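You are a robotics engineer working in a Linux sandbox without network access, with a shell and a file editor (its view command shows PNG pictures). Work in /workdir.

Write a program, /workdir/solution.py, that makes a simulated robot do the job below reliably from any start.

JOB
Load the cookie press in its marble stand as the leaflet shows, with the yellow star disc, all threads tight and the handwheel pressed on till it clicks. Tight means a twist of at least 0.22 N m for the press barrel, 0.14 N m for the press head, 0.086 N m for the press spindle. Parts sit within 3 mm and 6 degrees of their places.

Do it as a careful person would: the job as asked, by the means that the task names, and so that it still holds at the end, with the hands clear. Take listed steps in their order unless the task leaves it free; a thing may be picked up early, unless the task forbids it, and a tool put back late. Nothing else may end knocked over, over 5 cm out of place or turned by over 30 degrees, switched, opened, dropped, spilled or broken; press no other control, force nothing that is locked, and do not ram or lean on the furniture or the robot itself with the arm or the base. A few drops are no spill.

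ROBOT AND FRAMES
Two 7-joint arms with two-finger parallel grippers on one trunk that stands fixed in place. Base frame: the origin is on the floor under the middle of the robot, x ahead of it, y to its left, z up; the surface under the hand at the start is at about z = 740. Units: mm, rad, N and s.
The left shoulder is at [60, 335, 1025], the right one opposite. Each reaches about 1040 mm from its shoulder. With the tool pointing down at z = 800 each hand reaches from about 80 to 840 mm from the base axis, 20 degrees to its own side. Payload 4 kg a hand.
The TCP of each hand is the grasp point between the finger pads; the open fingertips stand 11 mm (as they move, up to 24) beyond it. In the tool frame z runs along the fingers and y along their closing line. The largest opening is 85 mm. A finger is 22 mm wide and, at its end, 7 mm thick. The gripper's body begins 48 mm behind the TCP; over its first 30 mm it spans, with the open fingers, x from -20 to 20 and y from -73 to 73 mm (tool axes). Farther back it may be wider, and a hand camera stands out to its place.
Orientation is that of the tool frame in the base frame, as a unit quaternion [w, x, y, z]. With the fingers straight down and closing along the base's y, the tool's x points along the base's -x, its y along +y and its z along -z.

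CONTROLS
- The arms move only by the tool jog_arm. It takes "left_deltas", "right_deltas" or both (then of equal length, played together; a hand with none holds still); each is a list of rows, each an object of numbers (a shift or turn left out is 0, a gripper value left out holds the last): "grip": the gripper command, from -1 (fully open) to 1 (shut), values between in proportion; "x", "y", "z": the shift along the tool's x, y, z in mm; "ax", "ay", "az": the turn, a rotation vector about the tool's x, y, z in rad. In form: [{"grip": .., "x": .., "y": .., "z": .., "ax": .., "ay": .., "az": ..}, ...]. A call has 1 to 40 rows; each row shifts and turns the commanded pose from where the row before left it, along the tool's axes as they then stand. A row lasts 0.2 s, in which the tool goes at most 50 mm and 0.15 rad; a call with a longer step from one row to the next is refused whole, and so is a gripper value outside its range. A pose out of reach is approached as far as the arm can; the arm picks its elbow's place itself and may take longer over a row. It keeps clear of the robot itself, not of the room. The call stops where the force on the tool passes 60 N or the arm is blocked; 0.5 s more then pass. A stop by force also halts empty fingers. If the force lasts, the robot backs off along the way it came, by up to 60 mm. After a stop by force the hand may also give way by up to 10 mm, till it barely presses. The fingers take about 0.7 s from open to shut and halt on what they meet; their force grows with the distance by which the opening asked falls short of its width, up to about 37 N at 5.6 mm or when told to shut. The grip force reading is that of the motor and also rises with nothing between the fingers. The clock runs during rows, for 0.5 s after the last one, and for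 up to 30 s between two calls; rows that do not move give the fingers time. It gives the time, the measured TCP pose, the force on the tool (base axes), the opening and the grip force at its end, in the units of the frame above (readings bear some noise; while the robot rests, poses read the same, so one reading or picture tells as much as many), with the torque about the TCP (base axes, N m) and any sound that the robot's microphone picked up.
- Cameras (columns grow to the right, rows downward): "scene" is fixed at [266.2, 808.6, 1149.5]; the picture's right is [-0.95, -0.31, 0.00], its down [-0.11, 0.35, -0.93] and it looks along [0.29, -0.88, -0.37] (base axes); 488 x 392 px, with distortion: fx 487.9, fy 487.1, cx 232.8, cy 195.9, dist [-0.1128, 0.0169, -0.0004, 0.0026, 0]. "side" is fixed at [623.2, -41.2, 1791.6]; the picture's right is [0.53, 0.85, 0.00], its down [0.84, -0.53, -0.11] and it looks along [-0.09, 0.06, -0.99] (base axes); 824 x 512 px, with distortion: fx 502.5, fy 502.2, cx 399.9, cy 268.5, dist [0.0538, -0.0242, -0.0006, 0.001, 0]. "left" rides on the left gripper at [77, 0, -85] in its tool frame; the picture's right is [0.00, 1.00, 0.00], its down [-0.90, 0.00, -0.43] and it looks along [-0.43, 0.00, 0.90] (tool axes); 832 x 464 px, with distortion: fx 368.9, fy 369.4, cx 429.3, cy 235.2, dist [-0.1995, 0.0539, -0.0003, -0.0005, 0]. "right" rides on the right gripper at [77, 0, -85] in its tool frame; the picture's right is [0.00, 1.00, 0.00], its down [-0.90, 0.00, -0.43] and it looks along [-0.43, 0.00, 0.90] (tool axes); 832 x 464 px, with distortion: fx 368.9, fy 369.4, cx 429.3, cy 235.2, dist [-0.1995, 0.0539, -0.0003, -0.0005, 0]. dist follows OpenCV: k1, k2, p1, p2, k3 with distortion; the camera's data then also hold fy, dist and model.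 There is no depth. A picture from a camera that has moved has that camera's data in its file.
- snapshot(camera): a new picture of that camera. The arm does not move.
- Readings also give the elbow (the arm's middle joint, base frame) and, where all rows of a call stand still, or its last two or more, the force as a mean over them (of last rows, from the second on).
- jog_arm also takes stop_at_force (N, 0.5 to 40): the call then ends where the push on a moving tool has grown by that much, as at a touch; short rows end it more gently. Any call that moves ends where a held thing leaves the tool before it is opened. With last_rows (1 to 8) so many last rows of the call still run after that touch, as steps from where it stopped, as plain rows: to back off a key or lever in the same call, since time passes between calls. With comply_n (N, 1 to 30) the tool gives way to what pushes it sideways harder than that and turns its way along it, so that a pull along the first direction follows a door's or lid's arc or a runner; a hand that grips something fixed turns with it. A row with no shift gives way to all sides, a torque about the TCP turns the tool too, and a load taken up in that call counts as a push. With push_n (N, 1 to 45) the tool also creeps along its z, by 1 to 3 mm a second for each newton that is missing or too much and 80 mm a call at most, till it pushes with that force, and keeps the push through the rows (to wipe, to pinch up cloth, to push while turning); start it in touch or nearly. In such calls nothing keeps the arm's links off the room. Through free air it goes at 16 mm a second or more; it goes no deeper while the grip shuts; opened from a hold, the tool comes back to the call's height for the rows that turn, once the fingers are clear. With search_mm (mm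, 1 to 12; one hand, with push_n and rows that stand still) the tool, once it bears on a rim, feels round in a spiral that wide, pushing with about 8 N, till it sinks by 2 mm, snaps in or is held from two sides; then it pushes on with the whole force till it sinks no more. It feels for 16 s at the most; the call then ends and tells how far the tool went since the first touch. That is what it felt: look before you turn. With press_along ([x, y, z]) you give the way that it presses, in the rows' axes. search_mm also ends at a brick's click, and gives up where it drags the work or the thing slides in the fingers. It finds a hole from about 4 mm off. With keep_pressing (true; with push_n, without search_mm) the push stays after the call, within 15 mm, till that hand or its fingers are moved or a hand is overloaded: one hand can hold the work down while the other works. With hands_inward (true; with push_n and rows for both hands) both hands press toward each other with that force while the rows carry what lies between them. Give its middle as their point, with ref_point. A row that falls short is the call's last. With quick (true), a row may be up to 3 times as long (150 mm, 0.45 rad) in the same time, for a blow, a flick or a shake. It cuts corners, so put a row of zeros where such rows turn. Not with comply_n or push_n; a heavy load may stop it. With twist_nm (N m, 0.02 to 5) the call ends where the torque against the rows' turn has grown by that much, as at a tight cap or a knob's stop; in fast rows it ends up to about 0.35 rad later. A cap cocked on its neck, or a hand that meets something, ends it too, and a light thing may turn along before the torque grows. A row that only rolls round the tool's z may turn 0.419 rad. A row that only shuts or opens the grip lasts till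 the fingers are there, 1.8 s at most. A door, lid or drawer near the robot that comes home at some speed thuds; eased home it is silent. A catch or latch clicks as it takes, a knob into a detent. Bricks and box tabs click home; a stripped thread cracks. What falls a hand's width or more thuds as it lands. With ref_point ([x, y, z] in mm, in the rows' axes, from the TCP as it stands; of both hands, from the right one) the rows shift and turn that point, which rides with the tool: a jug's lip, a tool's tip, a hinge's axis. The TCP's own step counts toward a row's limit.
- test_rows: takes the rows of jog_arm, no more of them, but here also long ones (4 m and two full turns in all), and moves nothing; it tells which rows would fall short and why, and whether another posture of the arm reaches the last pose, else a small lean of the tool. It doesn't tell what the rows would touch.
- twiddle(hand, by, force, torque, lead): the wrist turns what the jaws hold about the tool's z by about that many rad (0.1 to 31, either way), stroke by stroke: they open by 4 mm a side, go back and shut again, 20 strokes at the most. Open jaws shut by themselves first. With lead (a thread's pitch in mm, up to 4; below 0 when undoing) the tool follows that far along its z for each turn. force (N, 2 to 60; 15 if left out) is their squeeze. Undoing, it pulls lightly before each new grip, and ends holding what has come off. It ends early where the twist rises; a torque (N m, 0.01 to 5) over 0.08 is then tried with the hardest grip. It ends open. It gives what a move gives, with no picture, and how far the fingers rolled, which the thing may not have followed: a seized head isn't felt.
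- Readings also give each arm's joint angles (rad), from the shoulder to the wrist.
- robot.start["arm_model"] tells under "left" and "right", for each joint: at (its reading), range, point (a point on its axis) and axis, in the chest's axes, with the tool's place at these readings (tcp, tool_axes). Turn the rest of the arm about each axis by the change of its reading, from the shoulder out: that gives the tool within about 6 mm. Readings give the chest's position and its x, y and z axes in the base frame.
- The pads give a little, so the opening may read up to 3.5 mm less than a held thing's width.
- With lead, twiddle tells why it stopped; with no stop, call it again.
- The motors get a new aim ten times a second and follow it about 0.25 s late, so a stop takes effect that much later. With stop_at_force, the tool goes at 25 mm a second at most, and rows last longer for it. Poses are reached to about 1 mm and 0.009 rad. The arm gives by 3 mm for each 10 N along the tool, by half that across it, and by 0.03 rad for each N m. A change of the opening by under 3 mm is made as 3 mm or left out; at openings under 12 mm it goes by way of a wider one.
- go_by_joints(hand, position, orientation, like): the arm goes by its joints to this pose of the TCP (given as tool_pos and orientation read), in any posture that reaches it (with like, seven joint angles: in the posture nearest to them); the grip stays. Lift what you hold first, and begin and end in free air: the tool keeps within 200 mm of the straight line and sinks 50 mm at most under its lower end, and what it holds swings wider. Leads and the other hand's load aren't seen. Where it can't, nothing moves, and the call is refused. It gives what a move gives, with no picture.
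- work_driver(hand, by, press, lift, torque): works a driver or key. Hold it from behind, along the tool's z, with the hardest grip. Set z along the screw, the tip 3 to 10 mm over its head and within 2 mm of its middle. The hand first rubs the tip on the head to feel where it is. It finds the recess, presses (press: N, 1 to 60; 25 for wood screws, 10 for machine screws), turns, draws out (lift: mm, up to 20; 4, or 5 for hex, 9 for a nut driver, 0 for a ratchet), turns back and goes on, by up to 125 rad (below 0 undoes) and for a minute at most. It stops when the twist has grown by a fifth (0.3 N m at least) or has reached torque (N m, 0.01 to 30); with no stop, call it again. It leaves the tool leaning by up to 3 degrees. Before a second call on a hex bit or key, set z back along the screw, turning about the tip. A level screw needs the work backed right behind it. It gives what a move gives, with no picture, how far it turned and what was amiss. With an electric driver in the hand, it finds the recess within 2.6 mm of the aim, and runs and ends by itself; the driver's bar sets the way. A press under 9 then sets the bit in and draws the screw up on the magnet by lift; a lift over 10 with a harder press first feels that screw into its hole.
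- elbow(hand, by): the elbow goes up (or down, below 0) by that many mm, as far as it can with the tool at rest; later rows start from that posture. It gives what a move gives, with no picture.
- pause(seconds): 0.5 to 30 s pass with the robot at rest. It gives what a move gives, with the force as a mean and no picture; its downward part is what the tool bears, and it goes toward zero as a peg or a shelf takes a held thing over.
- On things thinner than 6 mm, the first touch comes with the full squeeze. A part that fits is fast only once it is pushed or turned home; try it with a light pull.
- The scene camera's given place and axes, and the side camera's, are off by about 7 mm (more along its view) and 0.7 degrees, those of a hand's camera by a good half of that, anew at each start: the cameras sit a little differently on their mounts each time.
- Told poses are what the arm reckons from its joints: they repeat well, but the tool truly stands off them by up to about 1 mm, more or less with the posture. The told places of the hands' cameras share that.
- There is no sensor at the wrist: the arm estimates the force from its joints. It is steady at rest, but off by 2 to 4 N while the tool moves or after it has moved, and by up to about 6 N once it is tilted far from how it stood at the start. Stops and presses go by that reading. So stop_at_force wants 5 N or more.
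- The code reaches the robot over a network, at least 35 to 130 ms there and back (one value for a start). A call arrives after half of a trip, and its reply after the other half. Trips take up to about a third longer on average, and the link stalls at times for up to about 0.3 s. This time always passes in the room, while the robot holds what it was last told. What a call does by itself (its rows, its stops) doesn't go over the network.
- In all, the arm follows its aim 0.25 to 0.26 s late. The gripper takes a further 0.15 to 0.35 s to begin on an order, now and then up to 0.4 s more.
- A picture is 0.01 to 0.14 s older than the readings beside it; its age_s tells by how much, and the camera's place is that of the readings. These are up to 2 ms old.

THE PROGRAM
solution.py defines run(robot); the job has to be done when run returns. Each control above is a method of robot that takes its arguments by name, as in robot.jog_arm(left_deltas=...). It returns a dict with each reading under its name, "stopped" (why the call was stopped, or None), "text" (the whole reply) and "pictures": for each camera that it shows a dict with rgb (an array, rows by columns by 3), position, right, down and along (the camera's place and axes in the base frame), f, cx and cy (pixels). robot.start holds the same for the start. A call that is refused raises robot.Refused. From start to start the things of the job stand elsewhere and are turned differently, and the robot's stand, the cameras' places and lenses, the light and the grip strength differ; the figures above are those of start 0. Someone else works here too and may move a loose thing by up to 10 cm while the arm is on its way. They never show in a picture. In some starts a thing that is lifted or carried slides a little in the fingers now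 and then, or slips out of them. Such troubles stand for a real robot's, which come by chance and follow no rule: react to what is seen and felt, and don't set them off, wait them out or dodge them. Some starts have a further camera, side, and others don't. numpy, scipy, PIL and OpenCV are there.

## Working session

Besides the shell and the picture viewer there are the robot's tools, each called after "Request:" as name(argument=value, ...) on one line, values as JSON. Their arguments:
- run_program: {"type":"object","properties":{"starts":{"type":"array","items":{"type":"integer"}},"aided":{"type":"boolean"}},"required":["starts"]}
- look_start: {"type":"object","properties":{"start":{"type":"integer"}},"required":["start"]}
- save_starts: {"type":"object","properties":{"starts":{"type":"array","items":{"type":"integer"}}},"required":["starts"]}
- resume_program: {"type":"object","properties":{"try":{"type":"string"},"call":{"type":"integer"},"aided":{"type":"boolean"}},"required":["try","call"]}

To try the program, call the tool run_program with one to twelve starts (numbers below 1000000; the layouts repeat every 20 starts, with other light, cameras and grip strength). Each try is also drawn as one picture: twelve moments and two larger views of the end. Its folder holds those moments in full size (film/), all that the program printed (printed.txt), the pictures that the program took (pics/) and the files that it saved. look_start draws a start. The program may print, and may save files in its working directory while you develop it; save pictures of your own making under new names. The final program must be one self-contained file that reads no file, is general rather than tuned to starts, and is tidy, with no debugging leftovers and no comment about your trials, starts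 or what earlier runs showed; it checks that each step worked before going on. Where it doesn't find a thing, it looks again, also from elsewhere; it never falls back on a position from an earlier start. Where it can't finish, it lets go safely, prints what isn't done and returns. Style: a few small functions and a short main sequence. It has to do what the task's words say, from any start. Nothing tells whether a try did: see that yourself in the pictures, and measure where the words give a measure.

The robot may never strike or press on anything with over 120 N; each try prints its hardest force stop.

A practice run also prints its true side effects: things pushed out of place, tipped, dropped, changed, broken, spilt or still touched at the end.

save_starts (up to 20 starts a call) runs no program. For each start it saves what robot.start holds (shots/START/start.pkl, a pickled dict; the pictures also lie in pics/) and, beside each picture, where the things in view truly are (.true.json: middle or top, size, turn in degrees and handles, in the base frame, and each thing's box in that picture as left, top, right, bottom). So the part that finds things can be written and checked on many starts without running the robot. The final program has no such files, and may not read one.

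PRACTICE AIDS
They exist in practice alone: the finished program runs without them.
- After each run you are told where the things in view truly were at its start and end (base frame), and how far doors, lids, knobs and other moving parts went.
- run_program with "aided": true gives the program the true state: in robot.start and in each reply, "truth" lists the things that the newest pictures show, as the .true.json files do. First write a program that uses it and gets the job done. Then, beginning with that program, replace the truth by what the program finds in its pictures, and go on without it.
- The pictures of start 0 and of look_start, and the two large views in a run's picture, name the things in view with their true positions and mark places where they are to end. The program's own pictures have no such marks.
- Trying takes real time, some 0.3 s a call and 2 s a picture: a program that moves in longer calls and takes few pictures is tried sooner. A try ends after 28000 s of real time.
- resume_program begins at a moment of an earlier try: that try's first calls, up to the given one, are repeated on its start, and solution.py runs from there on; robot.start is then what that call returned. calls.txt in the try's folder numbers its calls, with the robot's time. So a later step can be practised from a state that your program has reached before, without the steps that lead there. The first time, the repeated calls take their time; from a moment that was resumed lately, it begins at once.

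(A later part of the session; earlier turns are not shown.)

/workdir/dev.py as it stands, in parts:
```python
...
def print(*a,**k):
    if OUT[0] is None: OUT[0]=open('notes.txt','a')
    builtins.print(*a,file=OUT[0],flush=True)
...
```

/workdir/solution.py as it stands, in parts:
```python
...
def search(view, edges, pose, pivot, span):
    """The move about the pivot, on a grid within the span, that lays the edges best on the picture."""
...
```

Request:
run_program(starts=[200,201,202,203,204,205,206,207,208,209], aided=false)

```text
start 200: the program ran to its end; ended at 735 s after 451 calls; force stops 0; side effects: none; picture: runs/029_start200/film.png
truly, at the start (base frame, mm): marble stand middle [572.0, -15.0, 756.0], turned 98.0 degrees; nose ring middle [522.0, 188.0, 756.0], turned -77.0 degrees; star disc middle [508.0, -283.0, 758.0], turned -81.0 degrees; cocoa dough middle [632.0, -264.0, 757.0], turned -81.0 degrees; vanilla dough middle [644.0, -343.0, 757.0], turned -81.0 degrees; cherry dough middle [619.0, -185.0, 757.0], turned -81.0 degrees; press piston middle [595.0, 205.0, 762.0], turned -77.0 degrees; press barrel middle [668.0, 222.0, 801.0], turned -77.0 degrees; press head middle [558.0, 274.0, 757.0], turned -77.0 degrees; press spindle middle [637.0, 354.0, 791.0], turned -77.0 degrees; press handwheel middle [484.0, 328.0, 758.0], turned -77.0 degrees; press tray middle [579.0, 274.0, 762.0], turned -77.0 degrees; flower disc middle [496.0, -204.0, 758.0], turned -81.0 degrees; dough tray middle [582.0, -271.0, 748.0], turned -81.0 degrees; diamond disc middle [521.0, -362.0, 758.0], turned -81.0 degrees; leaflet middle [861.0, -129.0, 873.0], turned -90.0 degrees
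truly, at the end (base frame, mm): marble stand middle [572.0, -15.0, 756.0], turned 98.0 degrees; nose ring middle [572.0, -15.0, 774.0], turned -84.0 degrees; star disc middle [573.0, -15.0, 772.0], turned -57.0 degrees; cocoa dough middle [572.0, -16.0, 787.0], turned -78.0 degrees; vanilla dough middle [572.0, -16.0, 813.0], turned -49.0 degrees; cherry dough middle [572.0, -14.0, 839.0], turned -53.0 degrees; press piston middle [572.0, -14.0, 870.0], turned -98.0 degrees; press barrel middle [572.0, -15.0, 831.0], turned -87.0 degrees; press head middle [572.0, -15.0, 892.0], turned -84.0 degrees; press spindle middle [572.0, -15.0, 935.0], turned -119.0 degrees; press handwheel middle [572.0, -15.0, 986.0], turned -111.0 degrees; diamond disc middle [521.0, -362.0, 758.0], turned -81.0 degrees; press tray middle [579.0, 274.0, 762.0], turned -77.0 degrees; dough tray middle [582.0, -271.0, 748.0], turned -81.0 degrees; flower disc middle [496.0, -204.0, 758.0], turned -81.0 degrees

start 201: the program ran to its end; ended at 931 s after 630 calls; force stops 0; side effects: none; picture: runs/029_start201/film.png
truly, at the start (base frame, mm): marble stand middle [714.0, -53.0, 756.0], turned -78.0 degrees; nose ring middle [626.0, 122.0, 756.0], turned -84.0 degrees; star disc middle [569.0, -313.0, 758.0], turned -88.0 degrees; cocoa dough middle [694.0, -309.0, 757.0], turned -88.0 degrees; vanilla dough middle [696.0, -389.0, 757.0], turned -88.0 degrees; cherry dough middle [691.0, -229.0, 757.0], turned -88.0 degrees; press piston middle [701.0, 129.0, 762.0], turned -84.0 degrees; press barrel middle [775.0, 137.0, 801.0], turned -84.0 degrees; press head middle [674.0, 202.0, 757.0], turned -84.0 degrees; press spindle middle [762.0, 271.0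, 791.0], turned -84.0 degrees; press handwheel middle [607.0, 266.0, 758.0], turned -84.0 degrees; flower disc middle [566.0, -233.0, 758.0], turned -88.0 degrees; diamond disc middle [571.0, -393.0, 758.0], turned -88.0 degrees; dough tray middle [644.0, -310.0, 748.0], turned -88.0 degrees; press tray middle [694.0, 199.0, 762.0], turned -84.0 degrees
truly, at the end (base frame, mm): marble stand middle [714.0, -53.0, 756.0], turned -78.0 degrees; nose ring middle [714.0, -54.0, 774.0], turned -79.0 degrees; star disc middle [714.0, -53.0, 772.0], turned -67.0 degrees; cocoa dough middle [714.0, -54.0, 787.0], turned -58.0 degrees; vanilla dough middle [714.0, -53.0, 813.0], turned -67.0 degrees; cherry dough middle [714.0, -55.0, 839.0], turned -70.0 degrees; press piston middle [714.0, -54.0, 870.0], turned -102.0 degrees; press barrel middle [714.0, -54.0, 831.0], turned -89.0 degrees; press head middle [714.0, -54.0, 892.0], turned -86.0 degrees; press spindle middle [714.0, -54.0, 935.0], turned -143.0 degrees; press handwheel middle [714.0, -54.0, 986.0], turned -108.0 degrees; diamond disc middle [571.0, -393.0, 758.0], turned -88.0 degrees; flower disc middle [566.0, -233.0, 758.0], turned -88.0 degrees; dough tray middle [644.0, -310.0, 748.0], turned -88.0 degrees; press tray middle [694.0, 199.0, 762.0], turned -84.0 degrees

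start 202: the program ran to its end; ended at 721 s after 444 calls; force stops 0; side effects: none; picture: runs/029_start202/film.png
truly, at the start (base frame, mm): marble stand middle [608.0, -20.0, 756.0], turned -2.0 degrees; nose ring middle [515.0, 189.0, 756.0], turned -69.0 degrees; star disc middle [540.0, -284.0, 758.0], turned -90.0 degrees; cocoa dough middle [665.0, -284.0, 757.0], turned -90.0 degrees; vanilla dough middle [665.0, -364.0, 757.0], turned -90.0 degrees; cherry dough middle [665.0, -204.0, 757.0], turned -90.0 degrees; press piston middle [585.0, 215.0, 762.0], turned -69.0 degrees; press barrel middle [655.0, 242.0, 801.0], turned -69.0 degrees; press head middle [540.0, 278.0, 757.0], turned -69.0 degrees; press spindle middle [607.0, 368.0, 791.0], turned -69.0 degrees; press handwheel middle [459.0, 322.0, 758.0], turned -69.0 degrees; flower disc middle [540.0, -204.0, 758.0], turned -90.0 degrees; dough tray middle [615.0, -284.0, 748.0], turned -90.0 degrees; diamond disc middle [540.0, -364.0, 758.0], turned -90.0 degrees; press tray middle [560.0, 281.0, 762.0], turned -69.0 degrees; leaflet middle [869.0, -23.0, 873.0], turned -92.0 degrees
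truly, at the end (base frame, mm): marble stand middle [608.0, -20.0, 756.0], turned -2.0 degrees; nose ring middle [608.0, -20.0, 774.0], turned -64.0 degrees; star disc middle [608.0, -20.0, 772.0], turned -66.0 degrees; cocoa dough middle [608.0, -20.0, 787.0], turned -49.0 degrees; vanilla dough middle [608.0, -19.0, 813.0], turned -62.0 degrees; cherry dough middle [608.0, -21.0, 839.0], turned -72.0 degrees; press piston middle [608.0, -20.0, 870.0], turned -98.0 degrees; press barrel middle [608.0, -20.0, 831.0], turned -80.0 degrees; press head middle [608.0, -20.0, 892.0], turned -74.0 degrees; press spindle middle [608.0, -20.0, 935.0], turned -104.0 degrees; press handwheel middle [608.0, -20.0, 986.0], turned -97.0 degrees; diamond disc middle [540.0, -364.0, 758.0], turned -90.0 degrees; press tray middle [560.0, 281.0, 762.0], turned -69.0 degrees; dough tray middle [615.0, -284.0, 748.0], turned -90.0 degrees; flower disc middle [540.0, -204.0, 758.0], turned -90.0 degrees

start 203: the program ran to its end; ended at 735 s after 447 calls; force stops 0; side effects: none; picture: runs/029_start203/film.png
truly, at the start (base frame, mm): marble stand middle [598.0, 42.0, 756.0], turned -102.0 degrees; nose ring middle [458.0, 251.0, 756.0], turned -102.0 degrees; star disc middle [453.0, -255.0, 758.0], turned -83.0 degrees; cocoa dough middle [577.0, -239.0, 757.0], turned -83.0 degrees; vanilla dough middle [587.0, -319.0, 757.0], turned -83.0 degrees; cherry dough middle [567.0, -160.0, 757.0], turned -83.0 degrees; press piston middle [531.0, 236.0, 762.0], turned -102.0 degrees; press barrel middle [605.0, 220.0, 801.0], turned -102.0 degrees; press head middle [528.0, 313.0, 757.0], turned -102.0 degrees; press spindle middle [633.0, 352.0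, 791.0], turned -102.0 degrees; press handwheel middle [484.0, 394.0, 758.0], turned -102.0 degrees; press tray middle [546.0, 304.0, 762.0], turned -102.0 degrees; flower disc middle [443.0, -175.0, 758.0], turned -83.0 degrees; dough tray middle [527.0, -246.0, 748.0], turned -83.0 degrees; diamond disc middle [462.0, -334.0, 758.0], turned -83.0 degrees
truly, at the end (base frame, mm): marble stand middle [598.0, 42.0, 756.0], turned -102.0 degrees; nose ring middle [598.0, 42.0, 774.0], turned -164.0 degrees; star disc middle [597.0, 43.0, 772.0], turned -60.0 degrees; cocoa dough middle [598.0, 41.0, 787.0], turned -44.0 degrees; vanilla dough middle [598.0, 41.0, 813.0], turned -65.0 degrees; cherry dough middle [597.0, 41.0, 839.0], turned -68.0 degrees; press piston middle [598.0, 42.0, 870.0], turned -123.0 degrees; press barrel middle [598.0, 42.0, 831.0], turned -106.0 degrees; press head middle [598.0, 42.0, 892.0], turned -108.0 degrees; press spindle middle [598.0, 42.0, 935.0], turned -134.0 degrees; press handwheel middle [598.0, 42.0, 986.0], turned -139.0 degrees; diamond disc middle [462.0, -334.0, 758.0], turned -83.0 degrees; press tray middle [546.0, 304.0, 762.0], turned -102.0 degrees; dough tray middle [527.0, -246.0, 748.0], turned -83.0 degrees; flower disc middle [443.0, -175.0, 758.0], turned -83.0 degrees

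start 204: the program ran to its end; ended at 721 s after 450 calls; force stops 0; side effects: none; picture: runs/029_start204/film.png
truly, at the start (base frame, mm): marble stand middle [507.0, -9.0, 756.0], turned 103.0 degrees; nose ring middle [506.0, 169.0, 756.0], turned -92.0 degrees; star disc middle [518.0, -305.0, 758.0], turned -80.0 degrees; cocoa dough middle [641.0, -283.0, 757.0], turned -80.0 degrees; vanilla dough middle [655.0, -361.0, 757.0], turned -80.0 degrees; cherry dough middle [627.0, -204.0, 757.0], turned -80.0 degrees; press piston middle [580.0, 167.0, 762.0], turned -92.0 degrees; press barrel middle [655.0, 164.0, 801.0], turned -92.0 degrees; press head middle [563.0, 242.0, 757.0], turned -92.0 degrees; press spindle middle [660.0, 299.0, 791.0], turned -92.0 degrees; press handwheel middle [506.0, 315.0, 758.0], turned -92.0 degrees; press tray middle [583.0, 237.0, 762.0], turned -92.0 degrees; flower disc middle [504.0, -226.0, 758.0], turned -80.0 degrees; dough tray middle [592.0, -291.0, 748.0], turned -80.0 degrees; diamond disc middle [532.0, -383.0, 758.0], turned -80.0 degrees; leaflet middle [861.0, -87.0, 873.0], turned -90.0 degrees
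truly, at the end (base frame, mm): marble stand middle [507.0, -9.0, 756.0], turned 103.0 degrees; nose ring middle [507.0, -9.0, 774.0], turned -79.0 degrees; star disc middle [507.0, -8.0, 772.0], turned -53.0 degrees; cocoa dough middle [506.0, -8.0, 787.0], turned -61.0 degrees; vanilla dough middle [506.0, -8.0, 813.0], turned -42.0 degrees; cherry dough middle [507.0, -8.0, 839.0], turned -49.0 degrees; press piston middle [507.0, -8.0, 870.0], turned -113.0 degrees; press barrel middle [507.0, -9.0, 831.0], turned -101.0 degrees; press head middle [507.0, -9.0, 892.0], turned -102.0 degrees; press spindle middle [507.0, -9.0, 935.0], turned -130.0 degrees; press handwheel middle [507.0, -9.0, 986.0], turned -128.0 degrees; diamond disc middle [532.0, -383.0, 758.0], turned -80.0 degrees; flower disc middle [504.0, -226.0, 758.0], turned -80.0 degrees; dough tray middle [592.0, -291.0, 748.0], turned -80.0 degrees; press tray middle [583.0, 237.0, 762.0], turned -92.0 degrees

start 205: the program ran to its end; ended at 742 s after 461 calls; force stops 0; side effects: none; picture: runs/029_start205/film.png
truly, at the start (base frame, mm): marble stand middle [581.0, -13.0, 756.0], turned -77.0 degrees; nose ring middle [535.0, 172.0, 756.0], turned -92.0 degrees; star disc middle [506.0, -285.0, 758.0], turned -88.0 degrees; cocoa dough middle [631.0, -281.0, 757.0], turned -88.0 degrees; vanilla dough middle [633.0, -361.0, 757.0], turned -88.0 degrees; cherry dough middle [628.0, -201.0, 757.0], turned -88.0 degrees; press piston middle [610.0, 169.0, 762.0], turned -92.0 degrees; press barrel middle [685.0, 166.0, 801.0], turned -92.0 degrees; press head middle [592.0, 245.0, 757.0], turned -92.0 degrees; press spindle middle [689.0, 301.0, 791.0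], turned -92.0 degrees; press handwheel middle [535.0, 317.0, 758.0], turned -92.0 degrees; flower disc middle [503.0, -205.0, 758.0], turned -88.0 degrees; press tray middle [612.0, 239.0, 762.0], turned -92.0 degrees; dough tray middle [581.0, -282.0, 748.0], turned -88.0 degrees; diamond disc middle [509.0, -365.0, 758.0], turned -88.0 degrees; leaflet middle [874.0, -2.0, 873.0], turned -90.0 degrees
truly, at the end (base frame, mm): marble stand middle [581.0, -13.0, 756.0], turned -77.0 degrees; nose ring middle [581.0, -13.0, 774.0], turned -79.0 degrees; star disc middle [580.0, -12.0, 772.0], turned -64.0 degrees; cocoa dough middle [582.0, -14.0, 787.0], turned -50.0 degrees; vanilla dough middle [580.0, -12.0, 813.0], turned -62.0 degrees; cherry dough middle [580.0, -12.0, 839.0], turned -70.0 degrees; press piston middle [580.0, -13.0, 870.0], turned -108.0 degrees; press barrel middle [581.0, -13.0, 831.0], turned -99.0 degrees; press head middle [581.0, -13.0, 892.0], turned -96.0 degrees; press spindle middle [581.0, -13.0, 935.0], turned -128.0 degrees; press handwheel middle [581.0, -13.0, 986.0], turned -126.0 degrees; diamond disc middle [509.0, -365.0, 758.0], turned -88.0 degrees; dough tray middle [581.0, -282.0, 748.0], turned -88.0 degrees; flower disc middle [503.0, -205.0, 758.0], turned -88.0 degrees; press tray middle [612.0, 239.0, 762.0], turned -92.0 degrees

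start 206: the program ran to its end; ended at 851 s after 557 calls; force stops 0; side effects: none; picture: runs/029_start206/film.png
truly, at the start (base frame, mm): marble stand middle [705.0, 44.0, 756.0], turned 169.0 degrees; nose ring middle [549.0, 238.0, 756.0], turned -82.0 degrees; star disc middle [513.0, -213.0, 758.0], turned -86.0 degrees; cocoa dough middle [638.0, -205.0, 757.0], turned -86.0 degrees; vanilla dough middle [643.0, -284.0, 757.0], turned -86.0 degrees; cherry dough middle [633.0, -125.0, 757.0], turned -86.0 degrees; press piston middle [624.0, 249.0, 762.0], turned -82.0 degrees; press barrel middle [698.0, 260.0, 801.0], turned -82.0 degrees; press head middle [593.0, 320.0, 757.0], turned -82.0 degrees; press spindle middle [679.0, 393.0, 791.0], turned -82.0 degrees; press handwheel middle [524.0, 381.0, 758.0], turned -82.0 degrees; flower disc middle [508.0, -133.0, 758.0], turned -86.0 degrees; dough tray middle [588.0, -208.0, 748.0], turned -86.0 degrees; diamond disc middle [518.0, -293.0, 758.0], turned -86.0 degrees; press tray middle [614.0, 318.0, 762.0], turned -82.0 degrees
truly, at the end (base frame, mm): marble stand middle [705.0, 44.0, 756.0], turned 169.0 degrees; nose ring middle [705.0, 44.0, 774.0], turned -73.0 degrees; star disc middle [706.0, 43.0, 772.0], turned -73.0 degrees; cocoa dough middle [705.0, 43.0, 787.0], turned -64.0 degrees; vanilla dough middle [704.0, 44.0, 813.0], turned -67.0 degrees; cherry dough middle [705.0, 45.0, 839.0], turned -85.0 degrees; press piston middle [705.0, 44.0, 870.0], turned -96.0 degrees; press barrel middle [705.0, 44.0, 831.0], turned -87.0 degrees; press head middle [705.0, 44.0, 892.0], turned -82.0 degrees; press spindle middle [705.0, 44.0, 935.0], turned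 -126.0 degrees; press handwheel middle [705.0, 44.0, 986.0], turned -113.0 degrees; diamond disc middle [518.0, -293.0, 758.0], turned -86.0 degrees; press tray middle [614.0, 318.0, 762.0], turned -82.0 degrees; dough tray middle [588.0, -208.0, 748.0], turned -86.0 degrees; flower disc middle [508.0, -133.0, 758.0], turned -86.0 degrees

start 207: the program ran to its end; ended at 909 s after 622 calls; force stops 0; side effects: none; picture: runs/029_start207/film.png
truly, at the start (base frame, mm): marble stand middle [742.0, -2.0, 756.0], turned -167.0 degrees; nose ring middle [584.0, 213.0, 756.0], turned -96.0 degrees; star disc middle [569.0, -290.0, 758.0], turned -86.0 degrees; cocoa dough middle [694.0, -282.0, 757.0], turned -86.0 degrees; vanilla dough middle [699.0, -362.0, 757.0], turned -86.0 degrees; cherry dough middle [689.0, -202.0, 757.0], turned -86.0 degrees; press piston middle [658.0, 204.0, 762.0], turned -96.0 degrees; press barrel middle [733.0, 196.0, 801.0], turned -96.0 degrees; press head middle [647.0, 281.0, 757.0], turned -96.0 degrees; press spindle middle [748.0, 330.0, 791.0], turned -96.0 degrees; press handwheel middle [595.0, 357.0, 758.0], turned -96.0 degrees; flower disc middle [564.0, -210.0, 758.0], turned -86.0 degrees; press tray middle [666.0, 274.0, 762.0], turned -96.0 degrees; dough tray middle [644.0, -285.0, 748.0], turned -86.0 degrees; diamond disc middle [575.0, -370.0, 758.0], turned -86.0 degrees
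truly, at the end (base frame, mm): marble stand middle [742.0, -2.0, 756.0], turned -167.0 degrees; nose ring middle [742.0, -2.0, 774.0], turned -108.0 degrees; star disc middle [742.0, -2.0, 772.0], turned -64.0 degrees; cocoa dough middle [742.0, -2.0, 787.0], turned -64.0 degrees; vanilla dough middle [742.0, -3.0, 813.0], turned -55.0 degrees; cherry dough middle [741.0, -3.0, 839.0], turned -68.0 degrees; press piston middle [742.0, -2.0, 870.0], turned -119.0 degrees; press barrel middle [742.0, -2.0, 831.0], turned -98.0 degrees; press head middle [742.0, -2.0, 892.0], turned -97.0 degrees; press spindle middle [742.0, -2.0, 935.0], turned -141.0 degrees; press handwheel middle [742.0, -2.0, 986.0], turned -123.0 degrees; diamond disc middle [575.0, -370.0, 758.0], turned -86.0 degrees; flower disc middle [564.0, -210.0, 758.0], turned -86.0 degrees; dough tray middle [644.0, -285.0, 748.0], turned -86.0 degrees; press tray middle [666.0, 274.0, 762.0], turned -96.0 degrees

start 208: the program ran to its end; ended at 786 s after 491 calls; force stops 0; side effects: none; picture: runs/029_start208/film.png
truly, at the start (base frame, mm): marble stand middle [548.0, 44.0, 756.0], turned -82.0 degrees; nose ring middle [517.0, 235.0, 756.0], turned -76.0 degrees; star disc middle [453.0, -231.0, 758.0], turned -80.0 degrees; cocoa dough middle [577.0, -210.0, 757.0], turned -80.0 degrees; vanilla dough middle [590.0, -289.0, 757.0], turned -80.0 degrees; cherry dough middle [563.0, -131.0, 757.0], turned -80.0 degrees; press piston middle [590.0, 252.0, 762.0], turned -76.0 degrees; press barrel middle [663.0, 270.0, 801.0], turned -76.0 degrees; press head middle [553.0, 321.0, 757.0], turned -76.0 degrees; press spindle middle [631.0, 401.0, 791.0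], turned -76.0 degrees; press handwheel middle [478.0, 374.0, 758.0], turned -76.0 degrees; flower disc middle [440.0, -152.0, 758.0], turned -80.0 degrees; dough tray middle [527.0, -219.0, 748.0], turned -80.0 degrees; diamond disc middle [467.0, -310.0, 758.0], turned -80.0 degrees; press tray middle [573.0, 320.0, 762.0], turned -76.0 degrees; leaflet middle [868.0, -1.0, 873.0], turned -89.0 degrees
truly, at the end (base frame, mm): marble stand middle [548.0, 44.0, 756.0], turned -82.0 degrees; nose ring middle [548.0, 44.0, 774.0], turned -84.0 degrees; star disc middle [548.0, 44.0, 772.0], turned -58.0 degrees; cocoa dough middle [548.0, 43.0, 787.0], turned -41.0 degrees; vanilla dough middle [548.0, 43.0, 813.0], turned -59.0 degrees; cherry dough middle [549.0, 43.0, 839.0], turned -66.0 degrees; press piston middle [548.0, 44.0, 870.0], turned -94.0 degrees; press barrel middle [548.0, 44.0, 831.0], turned -86.0 degrees; press head middle [548.0, 44.0, 892.0], turned -105.0 degrees; press spindle middle [548.0, 44.0, 935.0], turned -115.0 degrees; press handwheel middle [548.0, 44.0, 986.0], turned -113.0 degrees; diamond disc middle [467.0, -310.0, 758.0], turned -80.0 degrees; press tray middle [573.0, 320.0, 762.0], turned -76.0 degrees; dough tray middle [527.0, -219.0, 748.0], turned -80.0 degrees; flower disc middle [440.0, -152.0, 758.0], turned -80.0 degrees
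nose ring: it slipped out of the fingers
head: it slipped out of the fingers

start 209: the program ran to its end; ended at 800 s after 488 calls; force stops 0; side effects: none; picture: runs/029_start209/film.png
truly, at the start (base frame, mm): marble stand middle [597.0, -57.0, 756.0], turned -13.0 degrees; nose ring middle [527.0, 156.0, 756.0], turned -83.0 degrees; star disc middle [477.0, -328.0, 758.0], turned -83.0 degrees; cocoa dough middle [601.0, -313.0, 757.0], turned -83.0 degrees; vanilla dough middle [611.0, -392.0, 757.0], turned -83.0 degrees; cherry dough middle [591.0, -233.0, 757.0], turned -83.0 degrees; press piston middle [601.0, 166.0, 762.0], turned -83.0 degrees; press barrel middle [676.0, 175.0, 801.0], turned -83.0 degrees; press head middle [572.0, 238.0, 757.0], turned -83.0 degrees; press spindle middle [659.0, 309.0, 791.0], turned -83.0 degrees; press handwheel middle [504.0, 300.0, 758.0], turned -83.0 degrees; flower disc middle [467.0, -249.0, 758.0], turned -83.0 degrees; press tray middle [593.0, 235.0, 762.0], turned -83.0 degrees; dough tray middle [551.0, -319.0, 748.0], turned -83.0 degrees; diamond disc middle [487.0, -407.0, 758.0], turned -83.0 degrees
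truly, at the end (base frame, mm): marble stand middle [597.0, -57.0, 756.0], turned -13.0 degrees; nose ring middle [597.0, -57.0, 774.0], turned -75.0 degrees; star disc middle [597.0, -57.0, 772.0], turned -62.0 degrees; cocoa dough middle [597.0, -57.0, 787.0], turned -74.0 degrees; vanilla dough middle [598.0, -57.0, 813.0], turned -45.0 degrees; cherry dough middle [598.0, -58.0, 839.0], turned -58.0 degrees; press piston middle [597.0, -57.0, 870.0], turned -102.0 degrees; press barrel middle [597.0, -57.0, 831.0], turned -88.0 degrees; press head middle [597.0, -57.0, 892.0], turned -83.0 degrees; press spindle middle [597.0, -57.0, 935.0], turned -137.0 degrees; press handwheel middle [597.0, -57.0, 986.0], turned -121.0 degrees; diamond disc middle [487.0, -407.0, 758.0], turned -83.0 degrees; dough tray middle [551.0, -319.0, 748.0], turned -83.0 degrees; flower disc middle [467.0, -249.0, 758.0], turned -83.0 degrees; press tray middle [592.0, 235.0, 762.0], turned -83.0 degrees
```

```bash
cd /workdir; cp solution.py solution_safe2.py; python3 - <<'E'
import glob,re,numpy as np,collections
R=collections.defaultdict(list)
for f in sorted(glob.glob('runs/02[4678]_*/notes.txt')):
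    P=collections.defaultdict(list)
    for l in open(f):
        m=re.search(r'proof (\w+) (\w+) (\w+) ([-\d.]+) ([-\d.]+) ([-\d.]+) ([-\d.]+)',l)
        if m: P[m.group(1)].append((m.group(3)=='True',*map(float,m.groups()[3:])))
    for k,v in P.items():
        a=np.array(v[-3:]); R[k].append((len(v),*a[:,1],*(a[:,3]-a[:,2]),*a[:,3]))
np.set_printoptions(precision=2,suppress=True,linewidth=150)
print('strokes | turned x3 (deg) | moment growth x3 | moment x3')
for k,v in R.items(): print(k,len(v)); print(np.percentile(v,[0,50,100],axis=0))
E
```

```text
strokes | turned x3 (deg) | moment growth x3 | moment x3
barrel 20
[[  3.    -6.65  -7.12 -12.95  -0.15  -0.06  -0.13  -0.16  -0.22  -0.29]
 [  3.    -3.49  -1.74  -3.54  -0.01   0.02   0.05   0.01   0.06   0.04]
 [  3.     0.11   0.02  -0.11   0.16   0.15   0.21   0.25   0.21   0.37]]
head 20
[[  3.   -10.21 -10.32 -10.56  -0.21  -0.15  -0.13  -0.19  -0.35  -0.31]
 [  3.    -0.23  -0.63  -0.46   0.01   0.02   0.01   0.03   0.03   0.03]
 [  6.    -0.08   0.    -0.11   0.09   0.1    0.15   0.2    0.33   0.24]]
spindle 20
[[  3.   -25.73 -19.66 -14.72  -0.07  -0.09  -0.15  -0.16  -0.2   -0.19]
 [  3.    -4.51  -2.71  -2.75   0.06   0.03   0.03   0.07   0.04   0.01]
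 [  4.    -0.92  -1.03  -0.23   0.18   0.26   0.12   0.36   0.41   0.3 ]]
```

View /workdir/runs/029_start208/film.png

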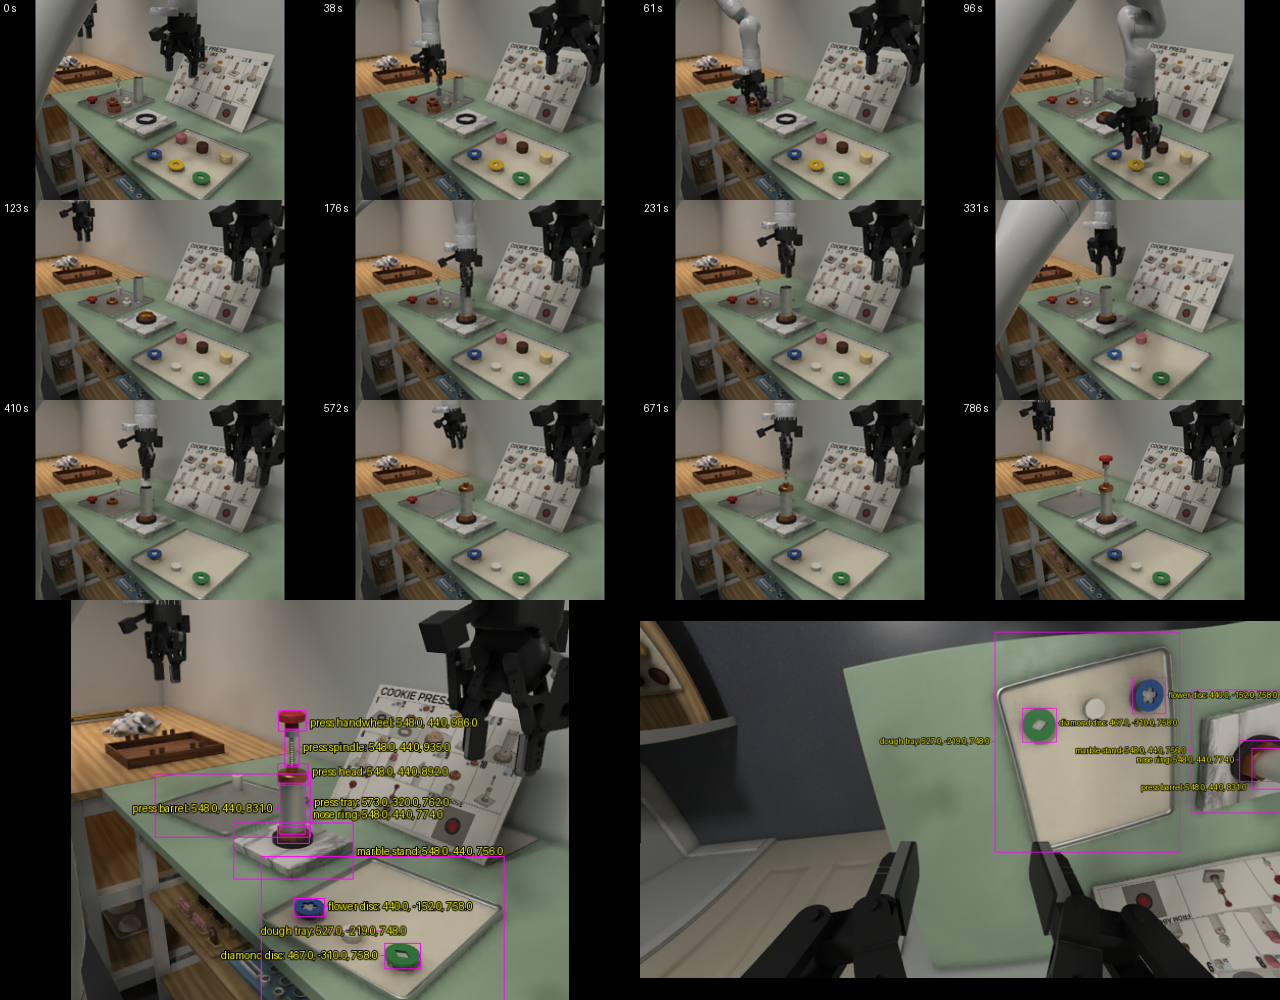

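```bash
cd /workdir && cmp solution.py solution_safe2.py && echo same && wc -l solution.py && ls runs | tail -30 && cat dev.py devsol.py exp.py build.py
```

```text
same
914 solution.py
025_start104
025_start105
025_start106
025_start107
026_start108
026_start109
026_start110
026_start111
026_start112
026_start113
026_start114
026_start115
026_start116
026_start117
026_start118
026_start119
027_start120
027_start127
028_start140
028_start141
029_start200
029_start201
029_start202
029_start203
029_start204
029_start205
029_start206
029_start207
029_start208
029_start209
"""Practice wrapper: logs calls and notes, saves views."""
import numpy as np, pickle, traceback, time, cv2
import press, dv, builtins
OUT=[None]
def print(*a,**k):
    if OUT[0] is None: OUT[0]=open('notes.txt','a')
    builtins.print(*a,file=OUT[0],flush=True)
TRUE={'barrel':'press barrel','piston':'press piston','head':'press head','spindle':'press spindle','handwheel':'press handwheel'}
class Proxy:
    def __init__(s,r): s.r=r; s.start=r.start; s.Refused=r.Refused; s.t=0; s.n=0; s.truth={}; s.views=[]
    def __getattr__(s,k):
        def f(**a):
            r=getattr(s.r,k)(**a); s.n+=1; s.t=r.get('time',s.t)
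            if k=='snapshot': s.truth={t['name']:t for t in r.get('truth') or []}
            ex=[l for l in r['text'].split('\n') if not l.startswith(('time','left_','right_','chest','left j','right j','picture','Picture')) and l.strip()]
            if ex and k!='snapshot': print(f'      [{s.n}] {k}:',' | '.join(ex)[:130])
            return r
        return f
def fmt(a):
    if isinstance(a,np.ndarray) and a.shape==(4,4): return '(%.1f %.1f %.1f yaw %.1f)'%(*a[:3,3],np.degrees(press.yaw(a)))
    if isinstance(a,np.ndarray) and a.shape==(6,): return '[%.2f %.2f %.2f | %.2f %.2f %.2f]'%(*a[:3],*np.degrees(a[3:]))
    if isinstance(a,(float,np.floating)): return '%.2f'%a
    return str(a)
def run(robot,main=None):
    P=Proxy(robot); log=[]
    def note(*a,view=None,body=None,pose=None,screens=(),truth=None):
        print(f'{P.t:6.1f} [{P.n}]',*map(fmt,a))
        if view is not None:
            log.append(dict(tag=' '.join(map(str,a[:2])),n=P.n,picture={k:v for k,v in view.lens.items()},tool=view.tool,camera=view.camera,opening=view.opening,held=view.held and (tuple(view.held[0]),view.held[1]),body=[tuple(b) for b in body or []],pose=pose,screens=[tuple(b) for b in screens],truth=P.truth,score=a[-1]))
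            if truth:
                t=P.truth.get(TRUE.get(truth,truth)); st=P.truth.get('marble stand')
                if t: print('         TRUE',t['centre'][:2],t['foot_top_z'],'yaw',t['yaw'],'tilt',t['tilt'],'stand',st and (st['centre'][:2],st['yaw']),'est',None if pose is None else pose[:3,3].round(1))
    press.note=note
    def loud(*a):
        print('!!!',f'{P.t:6.1f} [{P.n}]',*a); name=str(a[0]).split(':')[0]; name=TRUE.get(name,name); t=None
        if robot.start.get('truth'):
            P.pause(seconds=1.5); P.snapshot(camera='scene'); t=P.truth.get(name); t=t and (t['centre'],'tilt',t['tilt']); print('!!!   lies',t)
        builtins.print(f'{P.t:6.1f} [{P.n}]',str(a[0])[:90],t)
    press.print=loud
    try: (main or press.run)(P)
    except Exception: print(traceback.format_exc()); builtins.print(traceback.format_exc()[-300:])
    finally: pickle.dump(log,open('log.pkl','wb'))
import sys; sys.path.insert(0,'/workdir')
import dev
def run(robot): dev.run(robot)
"""Experiment: forced doubts about the grasp, a false alarm at inspection, and a stop while holding."""
import numpy as np, press as P
def main(robot):
    match0, inspect0, carry0, done, cur = P.match, P.inspect, P.carry, set(), [None]
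    def carry(arm, part, press):
        if part in (P.RING, P.DISC, P.BARREL, P.PISTON, P.SPINDLE) and part.name not in done:
            done.add(part.name); P.match = lambda *a, **k: (match0(*a, **k)[0], 0.1)
        try: pose = carry0(arm, part, press)
        finally: P.match = match0
        if part is P.WHEEL and STOP: raise P.Failure('experiment')
        return pose
    def inspect(arm, part, press, aside):
        g = inspect0(arm, part, press, aside)
        if g is not None and part in (P.RING, P.COCOA, P.HEAD, P.WHEEL) and 'i'+part.name not in done:
            done.add('i'+part.name); return None
        return g
    STOP = robot.start['left_tool_pos'][0] == 486.7 or abs(robot.start['left_tool_pos'][0]-486.7) < 3
    P.carry, P.inspect = carry, inspect
    P.run(robot)
"""press.py -> solution.py without the practice notes."""
import re
s=open('/workdir/press.py').read()
s=s.replace('''def note(*args, **kwargs):
    pass


''','')
s='\n'.join(l for l in s.split('\n') if not l.strip().startswith('note(') and not l.endswith('# DEV'))
assert 'note' not in s
compile(s,'solution.py','exec')
open('/workdir/solution.py','w').write(s)
print(len(s.split('\n')),'lines; longest',max(map(len,s.split('\n'))))
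```

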